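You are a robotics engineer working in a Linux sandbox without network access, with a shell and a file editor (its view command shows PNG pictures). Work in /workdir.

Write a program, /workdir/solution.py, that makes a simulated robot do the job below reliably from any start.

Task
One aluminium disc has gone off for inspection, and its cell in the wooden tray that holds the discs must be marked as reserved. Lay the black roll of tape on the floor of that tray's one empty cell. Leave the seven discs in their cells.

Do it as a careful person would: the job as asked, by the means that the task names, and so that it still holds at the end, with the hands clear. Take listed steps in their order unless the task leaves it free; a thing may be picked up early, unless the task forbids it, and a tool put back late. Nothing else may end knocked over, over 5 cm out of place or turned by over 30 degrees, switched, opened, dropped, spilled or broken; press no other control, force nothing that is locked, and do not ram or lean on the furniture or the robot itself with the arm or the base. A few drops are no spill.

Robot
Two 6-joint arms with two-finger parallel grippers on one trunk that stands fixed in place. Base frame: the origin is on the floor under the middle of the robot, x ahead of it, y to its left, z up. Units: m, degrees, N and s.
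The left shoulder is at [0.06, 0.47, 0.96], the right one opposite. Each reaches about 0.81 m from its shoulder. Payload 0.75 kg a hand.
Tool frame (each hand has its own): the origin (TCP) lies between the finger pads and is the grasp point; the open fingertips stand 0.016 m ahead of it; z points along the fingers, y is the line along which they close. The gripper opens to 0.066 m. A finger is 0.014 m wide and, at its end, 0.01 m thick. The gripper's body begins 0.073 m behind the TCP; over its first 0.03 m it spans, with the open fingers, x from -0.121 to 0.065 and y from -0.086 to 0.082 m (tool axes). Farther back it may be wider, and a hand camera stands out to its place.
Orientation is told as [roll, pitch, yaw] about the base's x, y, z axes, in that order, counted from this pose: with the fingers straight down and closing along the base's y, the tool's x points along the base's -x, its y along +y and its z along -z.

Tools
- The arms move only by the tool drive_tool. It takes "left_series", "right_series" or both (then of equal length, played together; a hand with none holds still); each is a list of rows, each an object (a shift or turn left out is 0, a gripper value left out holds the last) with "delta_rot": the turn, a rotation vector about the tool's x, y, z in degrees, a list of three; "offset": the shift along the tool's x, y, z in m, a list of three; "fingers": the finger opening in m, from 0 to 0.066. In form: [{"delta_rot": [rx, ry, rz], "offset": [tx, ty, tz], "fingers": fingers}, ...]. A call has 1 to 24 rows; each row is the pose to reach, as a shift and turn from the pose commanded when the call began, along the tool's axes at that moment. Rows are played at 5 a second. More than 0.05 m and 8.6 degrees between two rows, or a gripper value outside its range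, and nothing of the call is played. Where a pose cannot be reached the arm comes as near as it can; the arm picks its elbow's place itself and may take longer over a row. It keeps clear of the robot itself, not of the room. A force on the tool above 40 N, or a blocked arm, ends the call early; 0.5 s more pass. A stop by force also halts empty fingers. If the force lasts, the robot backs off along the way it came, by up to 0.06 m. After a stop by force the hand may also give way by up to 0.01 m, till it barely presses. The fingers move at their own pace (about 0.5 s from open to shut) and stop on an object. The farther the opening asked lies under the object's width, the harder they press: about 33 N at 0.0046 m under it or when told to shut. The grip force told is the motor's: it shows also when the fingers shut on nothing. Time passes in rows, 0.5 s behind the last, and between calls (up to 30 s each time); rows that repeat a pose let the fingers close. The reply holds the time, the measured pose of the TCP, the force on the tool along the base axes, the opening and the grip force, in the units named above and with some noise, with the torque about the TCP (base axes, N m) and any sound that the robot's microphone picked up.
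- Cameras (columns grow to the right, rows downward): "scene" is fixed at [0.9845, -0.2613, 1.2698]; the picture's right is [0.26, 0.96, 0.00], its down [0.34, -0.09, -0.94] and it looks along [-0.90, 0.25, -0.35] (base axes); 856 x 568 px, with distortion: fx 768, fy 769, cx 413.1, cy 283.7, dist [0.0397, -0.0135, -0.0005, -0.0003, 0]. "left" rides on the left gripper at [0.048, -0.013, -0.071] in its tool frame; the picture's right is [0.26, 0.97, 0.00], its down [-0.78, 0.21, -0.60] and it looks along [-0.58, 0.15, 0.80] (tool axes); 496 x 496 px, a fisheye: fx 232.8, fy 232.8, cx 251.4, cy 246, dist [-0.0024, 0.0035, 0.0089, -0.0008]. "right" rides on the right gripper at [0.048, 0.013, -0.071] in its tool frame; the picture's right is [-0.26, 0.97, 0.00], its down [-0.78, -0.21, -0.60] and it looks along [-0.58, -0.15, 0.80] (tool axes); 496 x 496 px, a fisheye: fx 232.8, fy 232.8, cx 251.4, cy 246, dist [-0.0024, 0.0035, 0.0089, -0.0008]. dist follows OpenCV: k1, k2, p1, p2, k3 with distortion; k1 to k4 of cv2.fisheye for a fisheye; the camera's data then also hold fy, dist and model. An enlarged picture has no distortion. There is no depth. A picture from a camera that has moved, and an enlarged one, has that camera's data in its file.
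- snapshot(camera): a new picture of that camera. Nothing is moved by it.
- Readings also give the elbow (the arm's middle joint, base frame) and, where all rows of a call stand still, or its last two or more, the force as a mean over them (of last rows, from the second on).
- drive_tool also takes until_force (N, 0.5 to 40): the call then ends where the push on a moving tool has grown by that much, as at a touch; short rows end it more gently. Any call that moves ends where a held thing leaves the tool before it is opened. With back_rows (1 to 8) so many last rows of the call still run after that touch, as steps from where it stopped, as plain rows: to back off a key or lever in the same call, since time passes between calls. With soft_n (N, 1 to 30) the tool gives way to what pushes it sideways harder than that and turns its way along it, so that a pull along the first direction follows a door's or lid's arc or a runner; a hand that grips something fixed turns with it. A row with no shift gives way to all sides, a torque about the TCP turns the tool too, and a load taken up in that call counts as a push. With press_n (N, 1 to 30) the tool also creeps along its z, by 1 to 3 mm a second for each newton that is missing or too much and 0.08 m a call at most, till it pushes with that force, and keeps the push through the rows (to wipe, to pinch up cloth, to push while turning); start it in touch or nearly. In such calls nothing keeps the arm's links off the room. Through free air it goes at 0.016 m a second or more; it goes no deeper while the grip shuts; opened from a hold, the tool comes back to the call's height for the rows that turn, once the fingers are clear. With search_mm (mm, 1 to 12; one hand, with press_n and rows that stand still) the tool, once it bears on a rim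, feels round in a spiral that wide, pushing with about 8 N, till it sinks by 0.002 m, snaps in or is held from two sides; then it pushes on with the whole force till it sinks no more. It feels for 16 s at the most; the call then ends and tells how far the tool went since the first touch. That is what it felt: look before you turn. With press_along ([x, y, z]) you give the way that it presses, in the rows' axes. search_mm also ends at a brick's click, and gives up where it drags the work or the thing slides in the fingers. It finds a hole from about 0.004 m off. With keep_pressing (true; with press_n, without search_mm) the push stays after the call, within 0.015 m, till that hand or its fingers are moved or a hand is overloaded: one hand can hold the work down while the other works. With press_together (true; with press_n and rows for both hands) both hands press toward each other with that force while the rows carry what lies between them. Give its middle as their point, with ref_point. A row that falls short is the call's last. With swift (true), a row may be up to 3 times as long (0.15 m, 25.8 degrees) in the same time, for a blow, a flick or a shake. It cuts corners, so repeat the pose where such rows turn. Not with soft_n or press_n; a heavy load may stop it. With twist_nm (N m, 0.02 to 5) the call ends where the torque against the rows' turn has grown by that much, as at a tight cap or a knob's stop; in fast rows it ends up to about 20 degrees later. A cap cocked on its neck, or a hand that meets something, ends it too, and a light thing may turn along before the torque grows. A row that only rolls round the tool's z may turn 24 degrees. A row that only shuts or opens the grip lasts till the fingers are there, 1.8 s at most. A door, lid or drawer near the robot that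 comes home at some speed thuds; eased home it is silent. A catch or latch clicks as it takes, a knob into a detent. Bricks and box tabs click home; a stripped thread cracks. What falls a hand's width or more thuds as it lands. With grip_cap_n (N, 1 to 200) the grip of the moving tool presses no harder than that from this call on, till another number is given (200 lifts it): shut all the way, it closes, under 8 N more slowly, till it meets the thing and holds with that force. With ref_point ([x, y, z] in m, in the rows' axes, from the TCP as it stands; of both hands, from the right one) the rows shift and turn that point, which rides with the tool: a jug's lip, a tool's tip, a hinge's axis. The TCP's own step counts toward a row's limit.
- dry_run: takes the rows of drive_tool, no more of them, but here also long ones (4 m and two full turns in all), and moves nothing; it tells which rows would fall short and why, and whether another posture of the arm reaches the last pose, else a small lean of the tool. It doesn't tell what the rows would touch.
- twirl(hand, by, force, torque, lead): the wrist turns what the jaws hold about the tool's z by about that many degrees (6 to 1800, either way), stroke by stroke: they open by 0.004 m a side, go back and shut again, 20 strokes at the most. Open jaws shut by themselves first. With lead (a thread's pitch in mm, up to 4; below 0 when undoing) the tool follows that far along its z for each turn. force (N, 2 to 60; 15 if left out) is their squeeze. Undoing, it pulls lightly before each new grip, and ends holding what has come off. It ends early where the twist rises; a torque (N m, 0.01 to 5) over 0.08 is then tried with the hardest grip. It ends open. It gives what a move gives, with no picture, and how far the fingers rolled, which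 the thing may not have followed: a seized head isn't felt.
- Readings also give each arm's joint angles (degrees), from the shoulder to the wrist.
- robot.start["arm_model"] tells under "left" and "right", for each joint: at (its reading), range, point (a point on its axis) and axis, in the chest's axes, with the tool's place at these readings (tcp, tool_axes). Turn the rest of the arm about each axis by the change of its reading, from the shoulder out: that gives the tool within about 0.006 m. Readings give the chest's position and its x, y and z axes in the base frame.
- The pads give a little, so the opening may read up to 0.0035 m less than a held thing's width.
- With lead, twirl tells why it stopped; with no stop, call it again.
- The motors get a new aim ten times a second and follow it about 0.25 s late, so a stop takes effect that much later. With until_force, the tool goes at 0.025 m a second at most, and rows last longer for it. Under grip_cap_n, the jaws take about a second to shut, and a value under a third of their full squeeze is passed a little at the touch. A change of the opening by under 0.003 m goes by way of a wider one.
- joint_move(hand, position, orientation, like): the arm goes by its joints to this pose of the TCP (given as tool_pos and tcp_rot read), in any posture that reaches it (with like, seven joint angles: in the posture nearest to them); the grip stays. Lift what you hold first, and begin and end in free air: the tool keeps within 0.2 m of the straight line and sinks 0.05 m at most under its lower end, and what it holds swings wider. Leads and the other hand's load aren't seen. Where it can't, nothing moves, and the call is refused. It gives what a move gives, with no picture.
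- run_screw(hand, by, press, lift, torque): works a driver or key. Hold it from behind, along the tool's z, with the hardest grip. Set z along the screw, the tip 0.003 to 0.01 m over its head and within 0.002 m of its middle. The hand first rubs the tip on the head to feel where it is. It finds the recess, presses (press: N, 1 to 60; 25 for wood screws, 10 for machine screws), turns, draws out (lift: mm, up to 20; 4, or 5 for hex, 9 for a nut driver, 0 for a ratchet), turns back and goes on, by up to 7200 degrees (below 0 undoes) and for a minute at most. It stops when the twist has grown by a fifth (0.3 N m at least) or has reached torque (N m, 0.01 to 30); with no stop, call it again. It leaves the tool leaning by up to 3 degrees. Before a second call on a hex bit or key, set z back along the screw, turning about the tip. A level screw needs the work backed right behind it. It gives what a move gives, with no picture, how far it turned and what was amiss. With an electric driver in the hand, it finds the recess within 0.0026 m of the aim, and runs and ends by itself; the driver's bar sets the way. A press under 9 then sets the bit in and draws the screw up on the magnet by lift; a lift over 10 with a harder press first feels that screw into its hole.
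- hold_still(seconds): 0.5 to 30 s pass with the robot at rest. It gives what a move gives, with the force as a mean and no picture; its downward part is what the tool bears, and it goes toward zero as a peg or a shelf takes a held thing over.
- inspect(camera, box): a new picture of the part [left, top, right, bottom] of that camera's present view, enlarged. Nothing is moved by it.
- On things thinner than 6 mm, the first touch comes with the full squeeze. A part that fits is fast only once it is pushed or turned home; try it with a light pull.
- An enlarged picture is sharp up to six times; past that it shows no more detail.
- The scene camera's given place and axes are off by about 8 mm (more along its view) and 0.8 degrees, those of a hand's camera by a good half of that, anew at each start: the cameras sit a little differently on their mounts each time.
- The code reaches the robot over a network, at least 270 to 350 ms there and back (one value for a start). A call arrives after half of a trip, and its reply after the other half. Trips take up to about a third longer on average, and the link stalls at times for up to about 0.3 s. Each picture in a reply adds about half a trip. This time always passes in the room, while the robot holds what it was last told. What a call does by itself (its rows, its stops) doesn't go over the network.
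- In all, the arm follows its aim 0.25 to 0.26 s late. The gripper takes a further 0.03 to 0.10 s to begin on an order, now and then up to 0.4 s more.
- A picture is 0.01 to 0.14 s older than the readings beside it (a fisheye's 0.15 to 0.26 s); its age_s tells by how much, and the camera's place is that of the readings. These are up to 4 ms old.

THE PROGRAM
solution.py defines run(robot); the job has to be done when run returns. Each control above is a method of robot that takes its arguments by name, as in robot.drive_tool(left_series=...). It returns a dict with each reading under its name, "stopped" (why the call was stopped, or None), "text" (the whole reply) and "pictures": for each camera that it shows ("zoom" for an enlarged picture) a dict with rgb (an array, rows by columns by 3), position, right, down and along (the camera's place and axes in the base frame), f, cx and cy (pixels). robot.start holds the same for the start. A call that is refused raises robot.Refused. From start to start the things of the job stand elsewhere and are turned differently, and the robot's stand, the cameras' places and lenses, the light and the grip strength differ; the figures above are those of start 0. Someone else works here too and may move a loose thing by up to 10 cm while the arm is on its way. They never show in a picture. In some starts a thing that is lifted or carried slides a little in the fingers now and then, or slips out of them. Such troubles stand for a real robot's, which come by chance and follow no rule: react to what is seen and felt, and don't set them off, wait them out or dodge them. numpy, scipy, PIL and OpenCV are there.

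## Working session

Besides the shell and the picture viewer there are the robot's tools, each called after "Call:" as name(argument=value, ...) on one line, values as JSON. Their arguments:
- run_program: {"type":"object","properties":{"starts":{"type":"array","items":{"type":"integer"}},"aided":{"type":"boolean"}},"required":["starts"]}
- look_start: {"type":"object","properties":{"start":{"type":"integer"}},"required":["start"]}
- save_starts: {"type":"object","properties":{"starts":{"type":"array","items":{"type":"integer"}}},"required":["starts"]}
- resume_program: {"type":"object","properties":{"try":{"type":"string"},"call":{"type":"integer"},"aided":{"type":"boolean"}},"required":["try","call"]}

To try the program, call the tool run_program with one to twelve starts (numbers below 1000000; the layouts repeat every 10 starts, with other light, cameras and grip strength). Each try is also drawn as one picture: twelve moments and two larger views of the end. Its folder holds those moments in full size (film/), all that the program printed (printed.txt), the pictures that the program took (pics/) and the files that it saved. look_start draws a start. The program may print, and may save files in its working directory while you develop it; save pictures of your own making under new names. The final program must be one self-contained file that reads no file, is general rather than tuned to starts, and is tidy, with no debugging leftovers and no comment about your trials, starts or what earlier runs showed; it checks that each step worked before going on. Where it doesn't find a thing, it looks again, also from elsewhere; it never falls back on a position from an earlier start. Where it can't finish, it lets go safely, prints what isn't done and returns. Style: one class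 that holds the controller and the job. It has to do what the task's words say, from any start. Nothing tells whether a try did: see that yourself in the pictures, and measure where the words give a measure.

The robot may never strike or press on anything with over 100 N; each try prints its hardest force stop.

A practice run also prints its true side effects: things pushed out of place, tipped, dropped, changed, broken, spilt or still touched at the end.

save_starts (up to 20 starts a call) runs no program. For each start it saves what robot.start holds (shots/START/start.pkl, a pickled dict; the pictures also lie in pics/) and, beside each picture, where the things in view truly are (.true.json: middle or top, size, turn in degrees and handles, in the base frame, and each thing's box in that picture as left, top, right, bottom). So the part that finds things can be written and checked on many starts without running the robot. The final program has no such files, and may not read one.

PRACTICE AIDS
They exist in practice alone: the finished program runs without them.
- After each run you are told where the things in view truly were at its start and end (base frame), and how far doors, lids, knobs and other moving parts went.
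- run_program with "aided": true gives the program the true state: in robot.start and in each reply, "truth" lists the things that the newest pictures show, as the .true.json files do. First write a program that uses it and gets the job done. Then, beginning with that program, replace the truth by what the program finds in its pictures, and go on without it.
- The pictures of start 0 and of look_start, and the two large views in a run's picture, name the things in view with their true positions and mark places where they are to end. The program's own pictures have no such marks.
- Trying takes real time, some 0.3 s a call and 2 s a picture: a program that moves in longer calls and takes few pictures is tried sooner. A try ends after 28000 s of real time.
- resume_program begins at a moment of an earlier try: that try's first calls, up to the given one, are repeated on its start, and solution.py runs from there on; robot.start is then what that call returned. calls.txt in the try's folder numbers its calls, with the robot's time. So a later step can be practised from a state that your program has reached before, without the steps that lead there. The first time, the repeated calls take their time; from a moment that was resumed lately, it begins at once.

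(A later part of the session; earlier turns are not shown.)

```bash
cd /workdir; grep -v '^  drive' runs/026_start225/log.txt | cut -c1-200
```

```text
FIND cell radial (array([0.602, 0.016, 0.928]), 'err', array([-3.7, 19.7,  0. ]), 'sc', 1.0, 6)
FIND cell radial (array([ 0.602, -0.008,  0.928]), 'err', array([-4.5, -3.6,  0. ]), 'sc', 1.0, 6)
FIND roll radial (array([0.553, 0.074, 0.937]), 'err', array([  7.3, -56.5,  28.3]), 'sc', 0.55, False, array([0.052, 0.057, 0.997]))
LOOK v00 #4 left True tool [0.541 0.059 1.089] E [ 0.  -1.5  3.9] dz 4.8 lens [-4.8 -0.5 -4.9] 0.57 TAPE [0.546, 0.13, 0.909] 0
FIND cell fisheye (array([ 0.606, -0.001,  0.928]), 'err', array([0.3, 3.2, 0. ]), 'sc', 1.0, 7)
FIND roll fisheye None
LOOK v01 #7 left True tool [0.537 0.101 1.063] E [-0.  -2.   3.9] dz 2.9 lens [-4.8 -0.5 -4.8] 0.7 TAPE [0.546, 0.13, 0.909] 0
FIND roll fisheye (array([0.547, 0.134, 0.909]), 'err', array([1. , 3.8, 0.5]), 'sc', 0.64, True, array([0., 0., 1.]))
LOOK v02 #9 left True tool [0.542 0.151 1.058] E [-0.1 -1.9  3.9] dz 2.7 lens [-4.8 -0.4 -4.5] 0.77 TAPE [0.546, 0.13, 0.909] 0
FIND roll fisheye (array([0.547, 0.134, 0.909]), 'err', array([0.8, 3.5, 0.5]), 'sc', 0.68, True, array([0., 0., 1.]))
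INCELL False [136.8 -53.4 -18.5]
PLAN ('left', 'sc', 0.53, 'lean', 45.0, 'side', -1.0, 'swing', 0, array([ 0.606, -0.001,  0.928])) cpu 3.9
LOWER left -0.3
LOOK v03 #23 left True tool [0.556 0.157 0.986] E [ 0.  -1.8  4. ] dz 4.5 lens [-4.8 -0.4 -4.5] 0.77 TAPE [0.546, 0.13, 0.909] 0
TRACK [1.2 2.5 0.5] 0.71
LOWER left -1.0
LOOK v04 #30 left True tool [0.558 0.155 0.954] E [ 0.1 -1.7  4. ] dz 4.7 lens [-4.8 -0.4 -4.5] 0.77 TAPE [0.546, 0.13, 0.909] 0
TRACK [1.5 2.1 0.5] 0.72
LOWER left -1.5
PICK True 0.0197
HOLD None 0.0
LAY False 0.0
LOOK v05 #45 left True tool [0.548 0.062 1.087] E [ 0.1 -1.5  4. ] dz 5.1 lens [-4.8 -0.4 -4.5] 0.77 TAPE [0.613, 0.163, 0.909] 0
FIND cell fisheye (array([ 0.606, -0.001,  0.928]), 'err', array([0.2, 3.2, 0. ]), 'sc', 1.0, 7)
FIND roll fisheye (array([0.615, 0.167, 0.909]), 'err', array([2.1, 3.7, 0.5]), 'sc', 0.67, True, array([0., 0., 1.]))
LOOK v06 #48 left True tool [0.598 0.187 1.042] E [ 0.2 -2.2  3.9] dz 3.1 lens [-4.8 -0.4 -4.5] 0.77 TAPE [0.613, 0.163, 0.909] 0
FIND roll fisheye (array([0.615, 0.165, 0.909]), 'err', array([1.5, 1.5, 0.5]), 'sc', 0.59, True, array([0., 0., 1.]))
INCELL False [ 110.8 -122.9  -18.5]
PLAN ('left', 'sc', 0.48, 'lean', 50.0, 'side', 1.0, 'swing', 15, array([ 0.606, -0.001,  0.928])) cpu 4.4
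LOWER left -1.0
LOOK v07 #63 left False tool [0.604 0.142 0.983] E [ 0.2 -2.2  3.9] dz 3.1 lens [-4.8 -0.4 -4.5] 0.77 TAPE [0.613, 0.163, 0.909] 0
TRACK [5.  7.  0.5] 0.72
LOWER left -3.0
LOOK v08 #70 left False tool [0.608 0.146 0.951] E [ 0.2 -2.2  3.9] dz 3.1 lens [-4.8 -0.4 -4.5] 0.77 TAPE [0.613, 0.163, 0.909] 0
TRACK [4.7 6.6 0.5] 0.69
LOWER left -1.7
PICK True 0.0196
LOOK v09 #80 left True tool [0.608 0.147 0.993] E [ 2.6 -1.9  3.7] dz 3.8 lens [-4.8 -0.4 -4.5] 0.77 TAPE [0.616, 0.164, 0.981] 1
HOLD [ 5.4 25.8 13.1] was [ 9.2 24.5 11.4] lean 48.2 side -0.5 sc 0.68 err [ 6.4  5.3 -1.9] tilt 2.4
WAY (0.83, 'swing', -15, 'extra', 0.0, array([3.307, 2.251, 0.   ]))
LAY False 0.0
LOOK v10 #94 left True tool [0.548 0.065 1.087] E [ 0.1 -1.9  4. ] dz 4.5 lens [-4.8 -0.4 -4.5] 0.77 TAPE [0.617, 0.151, 0.909] 0
FIND cell fisheye (array([ 0.608, -0.001,  0.928]), 'err', array([1.9, 2.8, 0. ]), 'sc', 1.0, 7)
FIND roll fisheye (array([0.62 , 0.155, 0.909]), 'err', array([3. , 3.8, 0.5]), 'sc', 0.66, True, array([0., 0., 1.]))
LOOK v11 #97 left True tool [0.593 0.182 1.051] E [-0.1 -2.9  3.9] dz 3.5 lens [-4.8 -0.4 -4.5] 0.77 TAPE [0.617, 0.151, 0.909] 0
FIND roll fisheye (array([0.621, 0.154, 0.909]), 'err', array([3.6, 2.9, 0.5]), 'sc', 0.67, True, array([0., 0., 1.]))
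INCELL False [  99.8 -119.4  -18.5]
PLAN ('left', 'sc', 0.39, 'lean', 45.0, 'side', -1.0, 'swing', 45, array([ 0.608, -0.001,  0.928])) cpu 4.2
LOWER left -1.2
LOOK v12 #110 left True tool [0.612 0.176 0.982] E [ 2.2 -0.8  4.1] dz 2.0 lens [-4.8 -0.4 -4.5] 0.77 TAPE [0.617, 0.151, 0.909] 0
TRACK [3.1 7.1 0.5] 0.74
LOWER left 0.5
LOOK v13 #116 left True tool [0.61  0.18  0.955] E [ 2.1 -0.5  4.1] dz 1.5 lens [-4.8 -0.4 -4.5] 0.77 TAPE [0.617, 0.151, 0.909] 0
TRACK [2.8 7.2 0.5] 0.68
LOWER left -0.9
PICK True 0.0196
HOLD None 0.0001
LAY False 0.0001
LOOK v14 #133 left True tool [0.546 0.063 1.093] E [ 0.2 -1.9  4. ] dz 4.3 lens [-4.8 -0.4 -4.5] 0.77 TAPE [0.619, 0.165, 0.909] 0
FIND cell fisheye (array([ 0.607, -0.001,  0.928]), 'err', array([1.3, 2.8, 0. ]), 'sc', 1.0, 7)
FIND roll fisheye (array([0.599, 0.161, 0.937]), 'err', array([-20.5,  -4. ,  27.7]), 'sc', 0.57, False, array([0.08 , 0.167, 0.983]))
LOOK v15 #136 left True tool [0.582 0.184 1.09 ] E [ 0.1 -2.   3.9] dz 3.4 lens [-4.8 -0.4 -4.5] 0.77 TAPE [0.619, 0.165, 0.909] 0
FIND roll fisheye (array([0.621, 0.168, 0.909]), 'err', array([2.1, 2.6, 0.5]), 'sc', 0.61, True, array([0., 0., 1.]))
INCELL False [ 108.8 -129.7  -18.5]
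PLAN ('left', 'sc', 0.27, 'lean', 50.0, 'side', -1.0, 'swing', 45, array([ 0.607, -0.001,  0.928])) cpu 4.2
LOWER left 0.8
LOOK v16 #150 left True tool [0.612 0.191 0.983] E [ 2.1 -0.6  4.1] dz 1.5 lens [-4.8 -0.4 -4.5] 0.77 TAPE [0.619, 0.165, 0.909] 0
TRACK [3.7 7.5 0.5] 0.67
LOWER left -1.3
LOOK v17 #157 left True tool [0.614 0.196 0.951] E [ 2.2 -0.3  4.1] dz 0.9 lens [-4.8 -0.4 -4.5] 0.77 TAPE [0.619, 0.165, 0.909] 0
TRACK [4.  7.3 0.5] 0.65
LOWER left 8.0
PICK False 0.0402
LOOK v18 #169 left True tool [0.547 0.068 1.109] E [ 0.2 -1.6  4. ] dz 4.7 lens [-4.8 -0.4 -4.5] 0.77 TAPE [0.619, 0.165, 0.909] 0
FIND cell fisheye (array([ 0.607, -0.001,  0.928]), 'err', array([1.1, 3.3, 0. ]), 'sc', 1.0, 7)
FIND roll fisheye None
LOOK v19 #172 left True tool [0.606 0.186 1.051] E [-0.  -2.5  3.8] dz 3.1 lens [-4.8 -0.4 -4.5] 0.77 TAPE [0.619, 0.165, 0.909] 0
FIND roll fisheye (array([0.622, 0.167, 0.909]), 'err', array([3.1, 2.1, 0.5]), 'sc', 0.6, True, array([0., 0., 1.]))
INCELL False [ 107.7 -129.6  -18.5]
PLAN ('left', 'sc', 0.22, 'lean', 45.0, 'side', -1.0, 'swing', 45, array([ 0.607, -0.001,  0.928])) cpu 4.4
LOWER left -0.3
LOOK v20 #184 left True tool [0.613 0.19  0.982] E [ 2.  -1.4  4.4] dz 0.5 lens [-4.8 -0.4 -4.5] 0.77 TAPE [0.619, 0.165, 0.909] 0
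TRACK [2.8 6.6 0.5] 0.63
LOWER left 0.3
LOOK v21 #190 left True tool [0.611 0.196 0.955] E [ 2.  -0.7  4.2] dz 1.0 lens [-4.8 -0.4 -4.5] 0.77 TAPE [0.619, 0.165, 0.909] 0
TRACK [2.9 7.1 0.5] 0.65
LOWER left -0.2
PICK True 0.0186
LOOK v22 #200 left True tool [0.612 0.195 0.994] E [ 2.1 -1.1  4.1] dz 1.8 lens [-4.8 -0.4 -4.5] 0.77 TAPE [0.622, 0.166, 0.979] 4
HOLD [  5.6 -25.6  16.1] was [  8.2 -24.5  12.7] lean 40.6 side 0.3 sc 0.79 err [ 4.2  6.  -1.2] tilt 4.3
WAY (0.65, 'swing', 15, 'extra', 8.0, array([-0.,  0.,  0.]))
LAY False 0.0
LOOK v23 #216 left True tool [0.547 0.064 1.091] E [ 0.1 -1.7  4. ] dz 5.0 lens [-4.8 -0.4 -4.5] 0.77 TAPE [0.637, 0.166, 0.909] 0
FIND cell fisheye (array([ 0.607, -0.001,  0.928]), 'err', array([0.9, 3.5, 0. ]), 'sc', 1.0, 7)
FIND roll fisheye (array([0.64 , 0.17 , 0.909]), 'err', array([2.9, 4.2, 0.5]), 'sc', 0.73, True, array([0., 0., 1.]))
LOOK v24 #219 left True tool [0.611 0.198 1.063] E [ 0.2 -2.2  3.8] dz 4.0 lens [-4.8 -0.4 -4.5] 0.77 TAPE [0.637, 0.166, 0.909] 0
FIND roll fisheye (array([0.639, 0.168, 0.909]), 'err', array([2.4, 1.8, 0.5]), 'sc', 0.67, True, array([0., 0., 1.]))
INCELL False [  95.6 -142.3  -18.5]
PLAN ('left', 'sc', -0.48, 'lean', 50.0, 'side', -1.0, 'swing', 45, array([ 0.607, -0.001,  0.928])) cpu 17.1
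LOWER left 0.1
LOOK v25 #232 left True tool [0.631 0.191 0.982] E [ 2.3 -0.8  4.2] dz 1.2 lens [-4.8 -0.4 -4.5] 0.77 TAPE [0.637, 0.166, 0.909] 0
TRACK [3.6 7.  0.5] 0.71
LOWER left -0.2
LOOK v26 #238 left False tool [0.631 0.197 0.954] E [ 2.3 -0.8  4.2] dz 1.2 lens [-4.8 -0.4 -4.5] 0.77 TAPE [0.637, 0.166, 0.909] 0
TRACK [4.3 7.7 0.5] 0.68
LOWER left -7.4
PICK True 0.0231
LOOK v27 #250 left True tool [0.629 0.202 0.993] E [ 1.8 -1.1  4.3] dz 0.9 lens [-4.8 -0.4 -4.5] 0.77 TAPE [0.636, 0.174, 0.987] 1
HOLD [  3.  -24.7   7.2] was [  9.2 -24.5  11.4] lean 46.6 side 0.7 sc 0.57 err [ 4.7  5.9 -1.6] tilt 2.6
WAY (0.67, 'swing', 15, 'extra', 0.0, array([-4.767, -0.995,  0.   ]))
TRAYMOVED False 6
LOWER left 0.8
LOOK v28 #266 left True tool [0.609 0.021 0.979] E [ 1.1 -1.4  4.1] dz 5.8 lens [-4.8 -0.4 -4.5] 0.77 TAPE [0.599, -0.007, 0.97] 3
HOLD [  2.8 -24.    8.1] was [  3.  -24.7   7.2] lean 44.0 side 0.2 sc 0.65 err [4.7 4.3 0.5] tilt 2.6
LOWER left 5.4
LAY True 0.0216
LOOK v29 #284 left True tool [0.548 0.063 1.09 ] E [ 0.1 -1.6  4. ] dz 5.2 lens [-4.8 -0.4 -4.5] 0.77 TAPE [0.597, -0.006, 0.937] 0
FIND cell fisheye (array([ 0.607, -0.001,  0.928]), 'err', array([1.3, 3.4, 0. ]), 'sc', 0.57, 7)
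FIND roll fisheye (array([ 0.599, -0.002,  0.938]), 'err', array([2. , 3.7, 0.5]), 'sc', 0.83, True, array([0., 0., 1.]))
LOOK v30 #287 left True tool [0.558 0.049 1.083] E [ 0.  -1.8  3.9] dz 4.2 lens [-4.8 -0.4 -4.5] 0.77 TAPE [0.597, -0.006, 0.937] 0
FIND roll fisheye (array([ 0.599, -0.003,  0.938]), 'err', array([1.9, 3.2, 0.5]), 'sc', 0.83, True, array([0., 0., 1.]))
INCELL True [4.4 7.5 9.5]
Done: the roll of tape lies on the floor of the empty cell.
```

```bash
cd /workdir; sed -n '/LOOK v04/,/LOOK v05/p;/LOOK v09/,/LOOK v10/p;/LOOK v13/,/LOOK v14/p;/LOOK v22/,/LOOK v23/p;/LOOK v26/,/LOOK v29/p' runs/026_start225/log.txt | cut -c1-170; cat runs/026_start225/printed.txt; grep -c . runs/026_start225/calls.txt; sed -n 36,44p runs/026_start225/calls.txt | cut -c1-250
```

```text
LOOK v04 #30 left True tool [0.558 0.155 0.954] E [ 0.1 -1.7  4. ] dz 4.7 lens [-4.8 -0.4 -4.5] 0.77 TAPE [0.546, 0.13, 0.909] 0
TRACK [1.5 2.1 0.5] 0.72
  drive #31 l 57.6 by [ 0.  0. -7.] err [-0.2 -0.2  1.1] 0.1 F [1.6, -2.1, 5.4] w 0.0398 mg 133 
  drive #32 l 59.1 by [ 0.  0. -6.] err [ 0.1 -0.1 -0.3] 0.1 F [2.2, -1.1, 6.4] w 0.0398 mg 134 
  drive #33 l 60.6 by [ 0.  0. -5.] err [-0.4  0.   0.6] 0.0 F [1.7, -2.0, 5.3] w 0.0398 mg 136 
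  drive #34 l 62.0 by [ 0.  0. -5.] err [ 0.1 -0.2 -0.7] 0.0 F [2.8, -0.7, 6.3] w 0.0398 mg 137 
  drive #35 l 63.5 by [ 0.  0. -5.] err [-0.1  0.2  0. ] 0.1 F [1.4, -1.3, 5.8] w 0.0398 mg 138 
  drive #36 l 64.8 by [ 0.  0. -3.] err [ 0.1 -0.1 -0.4] 0.2 F [-0.3, -0.4, 4.5] w 0.0398 mg 138 
LOWER left -1.5
PICK True 0.0197
  drive #38 l 69.2 by [ 0.  0. 70.] err [ -2.    1.  -27.6] 2.8 F [0.4, -0.7, -9.0] w 0.0197 mg 121 
  drive #39 l 71.1 by [ 2. -1. 28.] err [ 0.2 -0.1  1.5] 0.4 F [-0.2, -0.2, -7.4] w 0.0 mg 118 
HOLD None 0.0
LAY False 0.0
  drive #41 l 73.9 by [ 0.  0. 30.] err [-1.   0.1 -1.9] 0.1 F [0.5, 0.2, -8.2] w 0.0307 mg 107 
  drive #43 l 77.3 by [-10. -90.  59.] err [-3.   3.2 21.9] 2.0 F [-17.5, 15.7, -9.8] w 0.0657 mg 39 
  drive #44 l 78.5 by [  3.  -3. -22.] err [-0.4 -2.3  3.5] 0.7 F [-9.5, 7.8, -2.9] w 0.0657 mg 39 
LOOK v05 #45 left True tool [0.548 0.062 1.087] E [ 0.1 -1.5  4. ] dz 5.1 lens [-4.8 -0.4 -4.5] 0.77 TAPE [0.613, 0.163, 0.909] 0
LOOK v09 #80 left True tool [0.608 0.147 0.993] E [ 2.6 -1.9  3.7] dz 3.8 lens [-4.8 -0.4 -4.5] 0.77 TAPE [0.616, 0.164, 0.981] 1
HOLD [ 5.4 25.8 13.1] was [ 9.2 24.5 11.4] lean 48.2 side -0.5 sc 0.68 err [ 6.4  5.3 -1.9] tilt 2.4
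WAY (0.83, 'swing', -15, 'extra', 0.0, array([3.307, 2.251, 0.   ]))
  drive #81 l 139.9 by [ -3. -22.   0.] err [ 0.6  2.7 15.4] 1.3 F [-7.3, 6.5, -5.5] w 0.0 mg 75 
  drive #82 l 141.0 by [ -4. -23.   0.] err [ 3.2 21.4  0.7] 5.8 F [3.4, -2.2, 2.8] w 0.0 mg 75 stopped in row 1 (left hand): the held thing left the tool; the commanded 
  drive #83 l 142.4 by [ -4. -22.   0.] err [-0.6  4.1  5. ] 0.6 F [-16.2, 12.2, -2.9] w 0.0 mg 70 
  drive #84 l 143.8 by [ -3. -23.   0.] err [ 0.4 -1.1  0.5] 0.3 F [-17.6, 13.0, -4.4] w 0.0 mg 59 
  drive #85 l 145.3 by [ -4. -23.   0.] err [0.  0.1 0. ] 0.2 F [-18.5, 13.5, -4.9] w 0.0 mg 48 
  drive #86 l 146.8 by [ -4. -23.   0.] err [0.7 0.  0.2] 0.2 F [-20.0, 15.9, -5.7] w 0.0 mg 34 
  drive #87 l 148.3 by [ -4. -23.   0.] err [ 0.2  0.4 -0.4] 0.3 F [-21.5, 17.1, -5.5] w 0.0 mg 20 
  drive #88 l 149.8 by [ -4. -23.   0.] err [-0.3 -0.1 -0.6] 0.1 F [-23.5, 18.7, -6.6] w 0.0 mg 6 
LAY False 0.0
  drive #90 l 152.7 by [ 0.  0. 30.] err [ -4.6   4.6 -25.8] 1.5 F [23.9, -19.1, 3.0] w 0.0311 mg 5 
  drive #91 l 154.3 by [ 5. -5. 26.] err [-8.7  7.  -0.2] 0.3 F [25.0, -21.6, 6.6] w 0.0311 mg 4 
  drive #93 l 157.6 by [-26.  66.  39.] err [0.6 0.7 3. ] 0.4 F [20.4, -15.5, 5.4] w 0.0659 mg 38 
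LOOK v10 #94 left True tool [0.548 0.065 1.087] E [ 0.1 -1.9  4. ] dz 4.5 lens [-4.8 -0.4 -4.5] 0.77 TAPE [0.617, 0.151, 0.909] 0
LOOK v13 #116 left True tool [0.61  0.18  0.955] E [ 2.1 -0.5  4.1] dz 1.5 lens [-4.8 -0.4 -4.5] 0.77 TAPE [0.617, 0.151, 0.909] 0
TRACK [2.8 7.2 0.5] 0.68
  drive #117 l 199.7 by [ 0.  0. -8.] err [-0.6  0.  -0.9] 0.1 F [2.3, -2.5, 5.2] w 0.0401 mg 53 
  drive #118 l 201.1 by [ 0.  0. -5.] err [0.1 0.  0.7] 0.0 F [2.4, -2.1, 5.7] w 0.0401 mg 54 
  drive #119 l 202.6 by [ 0.  0. -5.] err [0.3 0.  0.3] 0.1 F [2.7, -2.3, 5.5] w 0.0401 mg 55 
  drive #120 l 204.1 by [ 0.  0. -5.] err [-0.4 -0.1 -1.5] 0.2 F [-1.7, 0.5, 4.2] w 0.0401 mg 56 
  drive #121 l 205.5 by [ 0.  0. -5.] err [-0.3  0.5  1.2] 0.1 F [3.3, -2.6, 5.5] w 0.0401 mg 57 
  drive #122 l 206.8 by [ 0.  0. -3.] err [ 0.4 -0.4  0.1] 0.0 F [2.0, -2.8, 5.8] w 0.0401 mg 57 
LOWER left -0.9
PICK True 0.0196
  drive #124 l 211.1 by [ 0.  0. 69.] err [ -0.5   0.4 -29.2] 2.7 F [0.3, -0.2, -6.3] w 0.0001 mg 41 
  drive #125 l 212.2 by [ 1. -0. 29.] err [ -0.4  -0.2 -27.2] 2.4 F [8.9, -8.1, 3.9] w 0.0001 mg 41 stopped in row 1 (left hand): the held thing left the tool; the comman
HOLD None 0.0001
LAY False 0.0001
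  drive #127 l 215.2 by [ 0.  0. 31.] err [ 0.3  0.8 -9.2] 0.9 F [-9.0, 6.7, -6.1] w 0.031 mg 33 
  drive #128 l 216.5 by [-0. -1.  9.] err [ 0.3  0.3 -4.8] 0.8 F [-4.2, 4.3, -6.7] w 0.031 mg 31 
  drive #129 l 217.8 by [-0. -0.  5.] err [ 0.4  0.1 -2.6] 0.2 F [21.2, -16.7, 2.6] w 0.031 mg 33 
  drive #131 l 220.7 by [ 0.  0. 22.] err [-0.4  1.  -3.1] 0.3 F [-0.8, 1.1, -7.5] w 0.0659 mg 27 
  drive #132 l 224.2 by [ -59. -118.   70.] err [-3.1 -1.2  6.9] 0.5 F [-4.6, 2.5, -9.1] w 0.0659 mg 40 
LOOK v14 #133 left True tool [0.546 0.063 1.093] E [ 0.2 -1.9  4. ] dz 4.3 lens [-4.8 -0.4 -4.5] 0.77 TAPE [0.619, 0.165, 0.909] 0
LOOK v22 #200 left True tool [0.612 0.195 0.994] E [ 2.1 -1.1  4.1] dz 1.8 lens [-4.8 -0.4 -4.5] 0.77 TAPE [0.622, 0.166, 0.979] 4
HOLD [  5.6 -25.6  16.1] was [  8.2 -24.5  12.7] lean 40.6 side 0.3 sc 0.79 err [ 4.2  6.  -1.2] tilt 4.3
WAY (0.65, 'swing', 15, 'extra', 8.0, array([-0.,  0.,  0.]))
  drive #201 l 345.5 by [0. 0. 4.] err [ 0.1 -0.1 -0. ] 0.1 F [-0.1, 0.1, -8.8] w 0.0186 mg 43 
  drive #202 l 347.2 by [ -0. -24.   0.] err [-0.1  1.3  6.5] 0.6 F [0.8, -1.5, -4.0] w 0.0 mg 43 
  drive #203 l 348.2 by [ -0. -24.   0.] err [ 0.4 23.4  0.7] 6.0 F [3.9, -3.5, 2.0] w 0.0 mg 42 stopped in row 1 (left hand): the held thing left the tool; the commanded
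  drive #204 l 349.8 by [ -0. -24.   0.] err [-0.9  3.9  4.4] 0.5 F [-17.0, 14.7, -4.6] w 0.0 mg 41 
  drive #205 l 351.5 by [  0. -25.   0.] err [-0.   0.5  1.1] 0.4 F [-16.9, 15.5, -3.8] w 0.0 mg 36 
  drive #206 l 353.0 by [  0. -20.   0.] err [ 0.1 -0.3  0.3] 0.1 F [-18.4, 16.2, -4.2] w 0.0 mg 32 
  drive #207 l 354.4 by [ -0. -20.   0.] err [ 0.1 -2.2  0.3] 0.4 F [-19.6, 17.6, -5.0] w 0.0 mg 27 
  drive #208 l 355.9 by [ -0. -19.   0.] err [-0.4  2.2 -1.2] 0.5 F [-18.7, 17.4, -3.5] w 0.0 mg 23 
  drive #209 l 357.4 by [  0. -20.   0.] err [ 0.2 -0.6  0.5] 0.3 F [-20.6, 20.6, -6.3] w 0.0 mg 15 
  drive #210 l 358.9 by [ -0. -20.   0.] err [ 0.2 -0.5  0.7] 0.2 F [-21.8, 21.7, -4.9] w 0.0 mg 8 
LAY False 0.0
  drive #212 l 361.7 by [ 0.  0. 30.] err [ -3.3   4.6 -24.3] 1.7 F [-4.5, 5.2, -8.6] w 0.0311 mg 6 
  drive #213 l 363.2 by [ 3. -5. 24.] err [-4.9  3.4 -3. ] 0.5 F [-1.5, 1.8, -7.5] w 0.0311 mg 2 
  drive #215 l 366.4 by [-55.  37.  45.] err [-1.9 -0.4  3.6] 0.6 F [19.1, -19.1, 7.4] w 0.066 mg 41 
LOOK v23 #216 left True tool [0.547 0.064 1.091] E [ 0.1 -1.7  4. ] dz 5.0 lens [-4.8 -0.4 -4.5] 0.77 TAPE [0.637, 0.166, 0.909] 0
LOOK v26 #238 left False tool [0.631 0.197 0.954] E [ 2.3 -0.8  4.2] dz 1.2 lens [-4.8 -0.4 -4.5] 0.77 TAPE [0.637, 0.166, 0.909] 0
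TRACK [4.3 7.7 0.5] 0.68
  drive #239 l 421.9 by [ 0.  0. -7.] err [ 0.3 -0.4  0.1] 0.0 F [2.0, -2.9, 6.0] w 0.0399 mg 53 
  drive #240 l 423.4 by [ 0.  0. -6.] err [ 0.1 -0.2 -0.2] 0.1 F [2.8, -2.8, 5.2] w 0.0399 mg 54 
  drive #241 l 424.9 by [ 0.  0. -5.] err [1.  0.4 3.3] 1.0 F [6.2, -5.5, 9.2] w 0.0399 mg 55 
  drive #242 l 426.4 by [ 0.  0. -5.] err [-0.7 -1.2  3. ] 0.4 F [-5.2, 3.5, 6.4] w 0.0399 mg 56 
  drive #243 l 427.8 by [ 0.  0. -5.] err [ 0.1 -0.4  4.2] 0.3 F [-4.6, 1.0, 8.5] w 0.04 mg 56 
  drive #244 l 429.3 by [ 0.  0. -5.] err [ 0.9 -1.3  2.8] 0.4 F [0.3, -2.5, 11.8] w 0.04 mg 56 
  drive #245 l 430.7 by [-2.  3. -5.] err [ 0.2 -4.1  1. ] 1.2 F [10.9, -12.4, 14.3] w 0.0395 mg 60 
  drive #246 l 432.1 by [-0.  4. -5.] err [-2.7  0.5 -8.4] 1.1 F [-6.9, 3.2, 5.6] w 0.0398 mg 59 
LOWER left -7.4
PICK True 0.0231
  drive #248 l 441.2 by [ 0.  0. 76.] err [ -0.5   2.  -36.9] 3.5 F [0.4, 0.1, -8.0] w 0.0226 mg 42 
  drive #249 l 443.4 by [ 1. -2. 37.] err [0.7 2.2 0.2] 0.2 F [6.2, -1.9, -6.3] w 0.0226 mg 41 
LOOK v27 #250 left True tool [0.629 0.202 0.993] E [ 1.8 -1.1  4.3] dz 0.9 lens [-4.8 -0.4 -4.5] 0.77 TAPE [0.636, 0.174, 0.987] 1
HOLD [  3.  -24.7   7.2] was [  9.2 -24.5  11.4] lean 46.6 side 0.7 sc 0.57 err [ 4.7  5.9 -1.6] tilt 2.6
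WAY (0.67, 'swing', 15, 'extra', 0.0, array([-4.767, -0.995,  0.   ]))
  drive #251 l 446.3 by [ -2. -23.   0.] err [-0.9  0.8  2.6] 0.5 F [-0.3, -0.2, -7.1] w 0.0224 mg 41 
  drive #252 l 447.7 by [ -2. -23.   0.] err [-0.3  1.2  6.3] 0.4 F [-6.1, 4.8, -6.5] w 0.0224 mg 39 
  drive #253 l 449.2 by [ -2. -23.   0.] err [-0.4 -0.7 10.1] 0.7 F [-10.1, 7.1, -2.9] w 0.0219 mg 35 
  drive #254 l 450.6 by [ -3. -22.   0.] err [-0.7  0.4  8.4] 1.1 F [-5.0, 3.9, 0.1] w 0.0219 mg 33 
  drive #255 l 452.2 by [ -3. -22.   0.] err [-0.3 -0.1 -1.2] 0.4 F [-18.4, 18.1, -5.6] w 0.0219 mg 27 
  drive #256 l 453.6 by [ -3. -22.   0.] err [ 0.6  1.  -0.4] 0.3 F [-20.5, 18.9, -6.3] w 0.0218 mg 22 
  drive #257 l 455.1 by [ -3. -22.   0.] err [-0.3 -0.4 -0.1] 0.1 F [-20.9, 20.1, -6.2] w 0.0218 mg 14 
  drive #258 l 456.6 by [ -3. -22.   0.] err [ 1.  -0.7  0.9] 0.3 F [-19.1, 19.6, -6.9] w 0.0218 mg 2 
TRAYMOVED False 6
  drive #260 l 459.1 by [  5.  -4. -12.] err [-4.   1.8 -2.9] 0.3 F [8.0, -7.4, 3.4] w 0.0218 mg 4 
  drive #261 l 460.6 by [ 4. -2. -8.] err [-2.7  0.2  6.7] 0.4 F [-2.9, 3.1, 3.0] w 0.0218 mg 4 
  drive #262 l 462.0 by [ 3. -0. -8.] err [-0.3 -1.4 -1.6] 0.2 F [-8.6, 8.5, -0.9] w 0.0218 mg 4 
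  drive #263 l 463.5 by [ 0.  0. -5.] err [ 0.4 -0.1 -0.3] 0.2 F [5.6, -5.5, 5.2] w 0.0218 mg 5 
  drive #264 l 464.9 by [ 0.  0. -5.] err [ 0.4 -0.2 -0.9] 0.1 F [5.6, -6.9, 5.1] w 0.0218 mg 6 
  drive #265 l 466.4 by [ 0.  0. -5.] err [ 0.   0.1 -4. ] 0.3 F [9.5, -9.3, 4.3] w 0.0218 mg 8 
LOWER left 0.8
LOOK v28 #266 left True tool [0.609 0.021 0.979] E [ 1.1 -1.4  4.1] dz 5.8 lens [-4.8 -0.4 -4.5] 0.77 TAPE [0.599, -0.007, 0.97] 3
HOLD [  2.8 -24.    8.1] was [  3.  -24.7   7.2] lean 44.0 side 0.2 sc 0.65 err [4.7 4.3 0.5] tilt 2.6
  drive #267 l 469.3 by [ 0.  0. -9.] err [ 0.   0.1 -2.5] 0.1 F [10.5, -11.5, 4.5] w 0.0218 mg 10 
  drive #268 l 470.8 by [ 0.  0. -6.] err [0.6 0.  4.4] 0.3 F [7.2, -7.5, 4.2] w 0.0218 mg 11 
  drive #269 l 472.3 by [ 0.  0. -6.] err [-0.4  0.1 -3.2] 0.2 F [10.3, -9.5, 3.5] w 0.0218 mg 13 
  drive #270 l 473.8 by [ 0.  0. -5.] err [-0.5  0.2 -1.1] 0.1 F [10.9, -9.8, 2.6] w 0.0216 mg 14 
  drive #271 l 475.3 by [ 0.  0. -5.] err [0.7 0.  3.4] 0.2 F [4.3, -4.3, 2.7] w 0.0216 mg 15 
  drive #272 l 476.8 by [ 0.  0. -5.] err [ 1.  -0.7  3.7] 0.8 F [16.5, -16.4, 9.4] w 0.0216 mg 16 
  drive #273 l 478.3 by [-2.  2. -5.] err [ 1.5 -1.5  5.3] 0.8 F [20.3, -19.4, 10.2] w 0.0216 mg 18 
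  drive #274 l 479.8 by [ 0.  0. -5.] err [-0.2  0.3  5.1] 0.3 F [18.2, -16.6, 10.9] w 0.0216 mg 20 
LOWER left 5.4
LAY True 0.0216
  drive #276 l 482.9 by [ 0.  0. 50.] err [-0.9  1.2 -9. ] 1.2 F [-22.6, 21.0, -5.1] w 0.0331 mg 9 
  drive #277 l 484.2 by [ 1. -1.  9.] err [ 1.   2.2 -5.2] 0.9 F [-13.4, 12.9, -3.2] w 0.0331 mg 8 
  drive #278 l 485.5 by [-1. -2.  5.] err [ 0.5 -1.2 -4.3] 0.2 F [7.0, -7.5, 2.9] w 0.0331 mg 8 
  drive #279 l 486.7 by [-1.  1.  4.] err [ 0.  -0.7 -7.3] 0.6 F [19.5, -18.5, 3.2] w 0.0331 mg 8 
  drive #281 l 489.7 by [ 0.  0. 29.] err [-2.3  2.8 -9.6] 0.8 F [-1.6, 2.3, -7.2] w 0.0656 mg 5 
  drive #282 l 490.9 by [ 2. -3. 10.] err [-2.6  2.2  0.2] 0.2 F [-0.5, 1.6, -7.6] w 0.0656 mg 3 
  drive #283 l 492.8 by [-58.  41.  67.] err [-0.9 -1.   6.8] 1.2 F [18.7, -16.2, 5.0] w 0.0656 mg 42 
LOOK v29 #284 left True tool [0.548 0.063 1.09 ] E [ 0.1 -1.6  4. ] dz 5.2 lens [-4.8 -0.4 -4.5] 0.77 TAPE [0.597, -0.006, 0.937] 0
PLAN ('left', 'sc', 0.53, 'lean', 45.0, 'side', -1.0, 'swing | PICK True 0.0197 | LAY False 0.0 | PLAN ('left', 'sc', 0.48, 'lean', 50.0, 'side', 1.0, 'swing' | PICK True 0.0196 | LAY False 0.0 | PLAN ('left', 'sc', 0.39, 'lean', 45.0, 'side', -1.0, 'swing | PICK True 0.0196 | LAY False 0.0001 | PLAN ('left', 'sc', 0.27, 'lean', 50.0, 'side', -1.0, 'swing | PICK False 0.0402 | PLAN ('left', 'sc', 0.22, 'lean', 45.0, 'side', -1.0, 'swing | PICK True 0.0186 | LAY False 0.0 | PLAN ('left', 'sc', -0.48, 'lean', 50.0, 'side', -1.0, 'swin | PICK True 0.0231 | LAY True 0.0216 | Done: the roll of tape lies on the floor of the empty cell.
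288
36 64.8 s drive_tool
37 66.3 s drive_tool
38 69.2 s drive_tool
39 71.1 s drive_tool
40 72.5 s drive_tool
41 73.9 s drive_tool
42 75.4 s drive_tool
43 77.3 s drive_tool
44 78.5 s drive_tool
```

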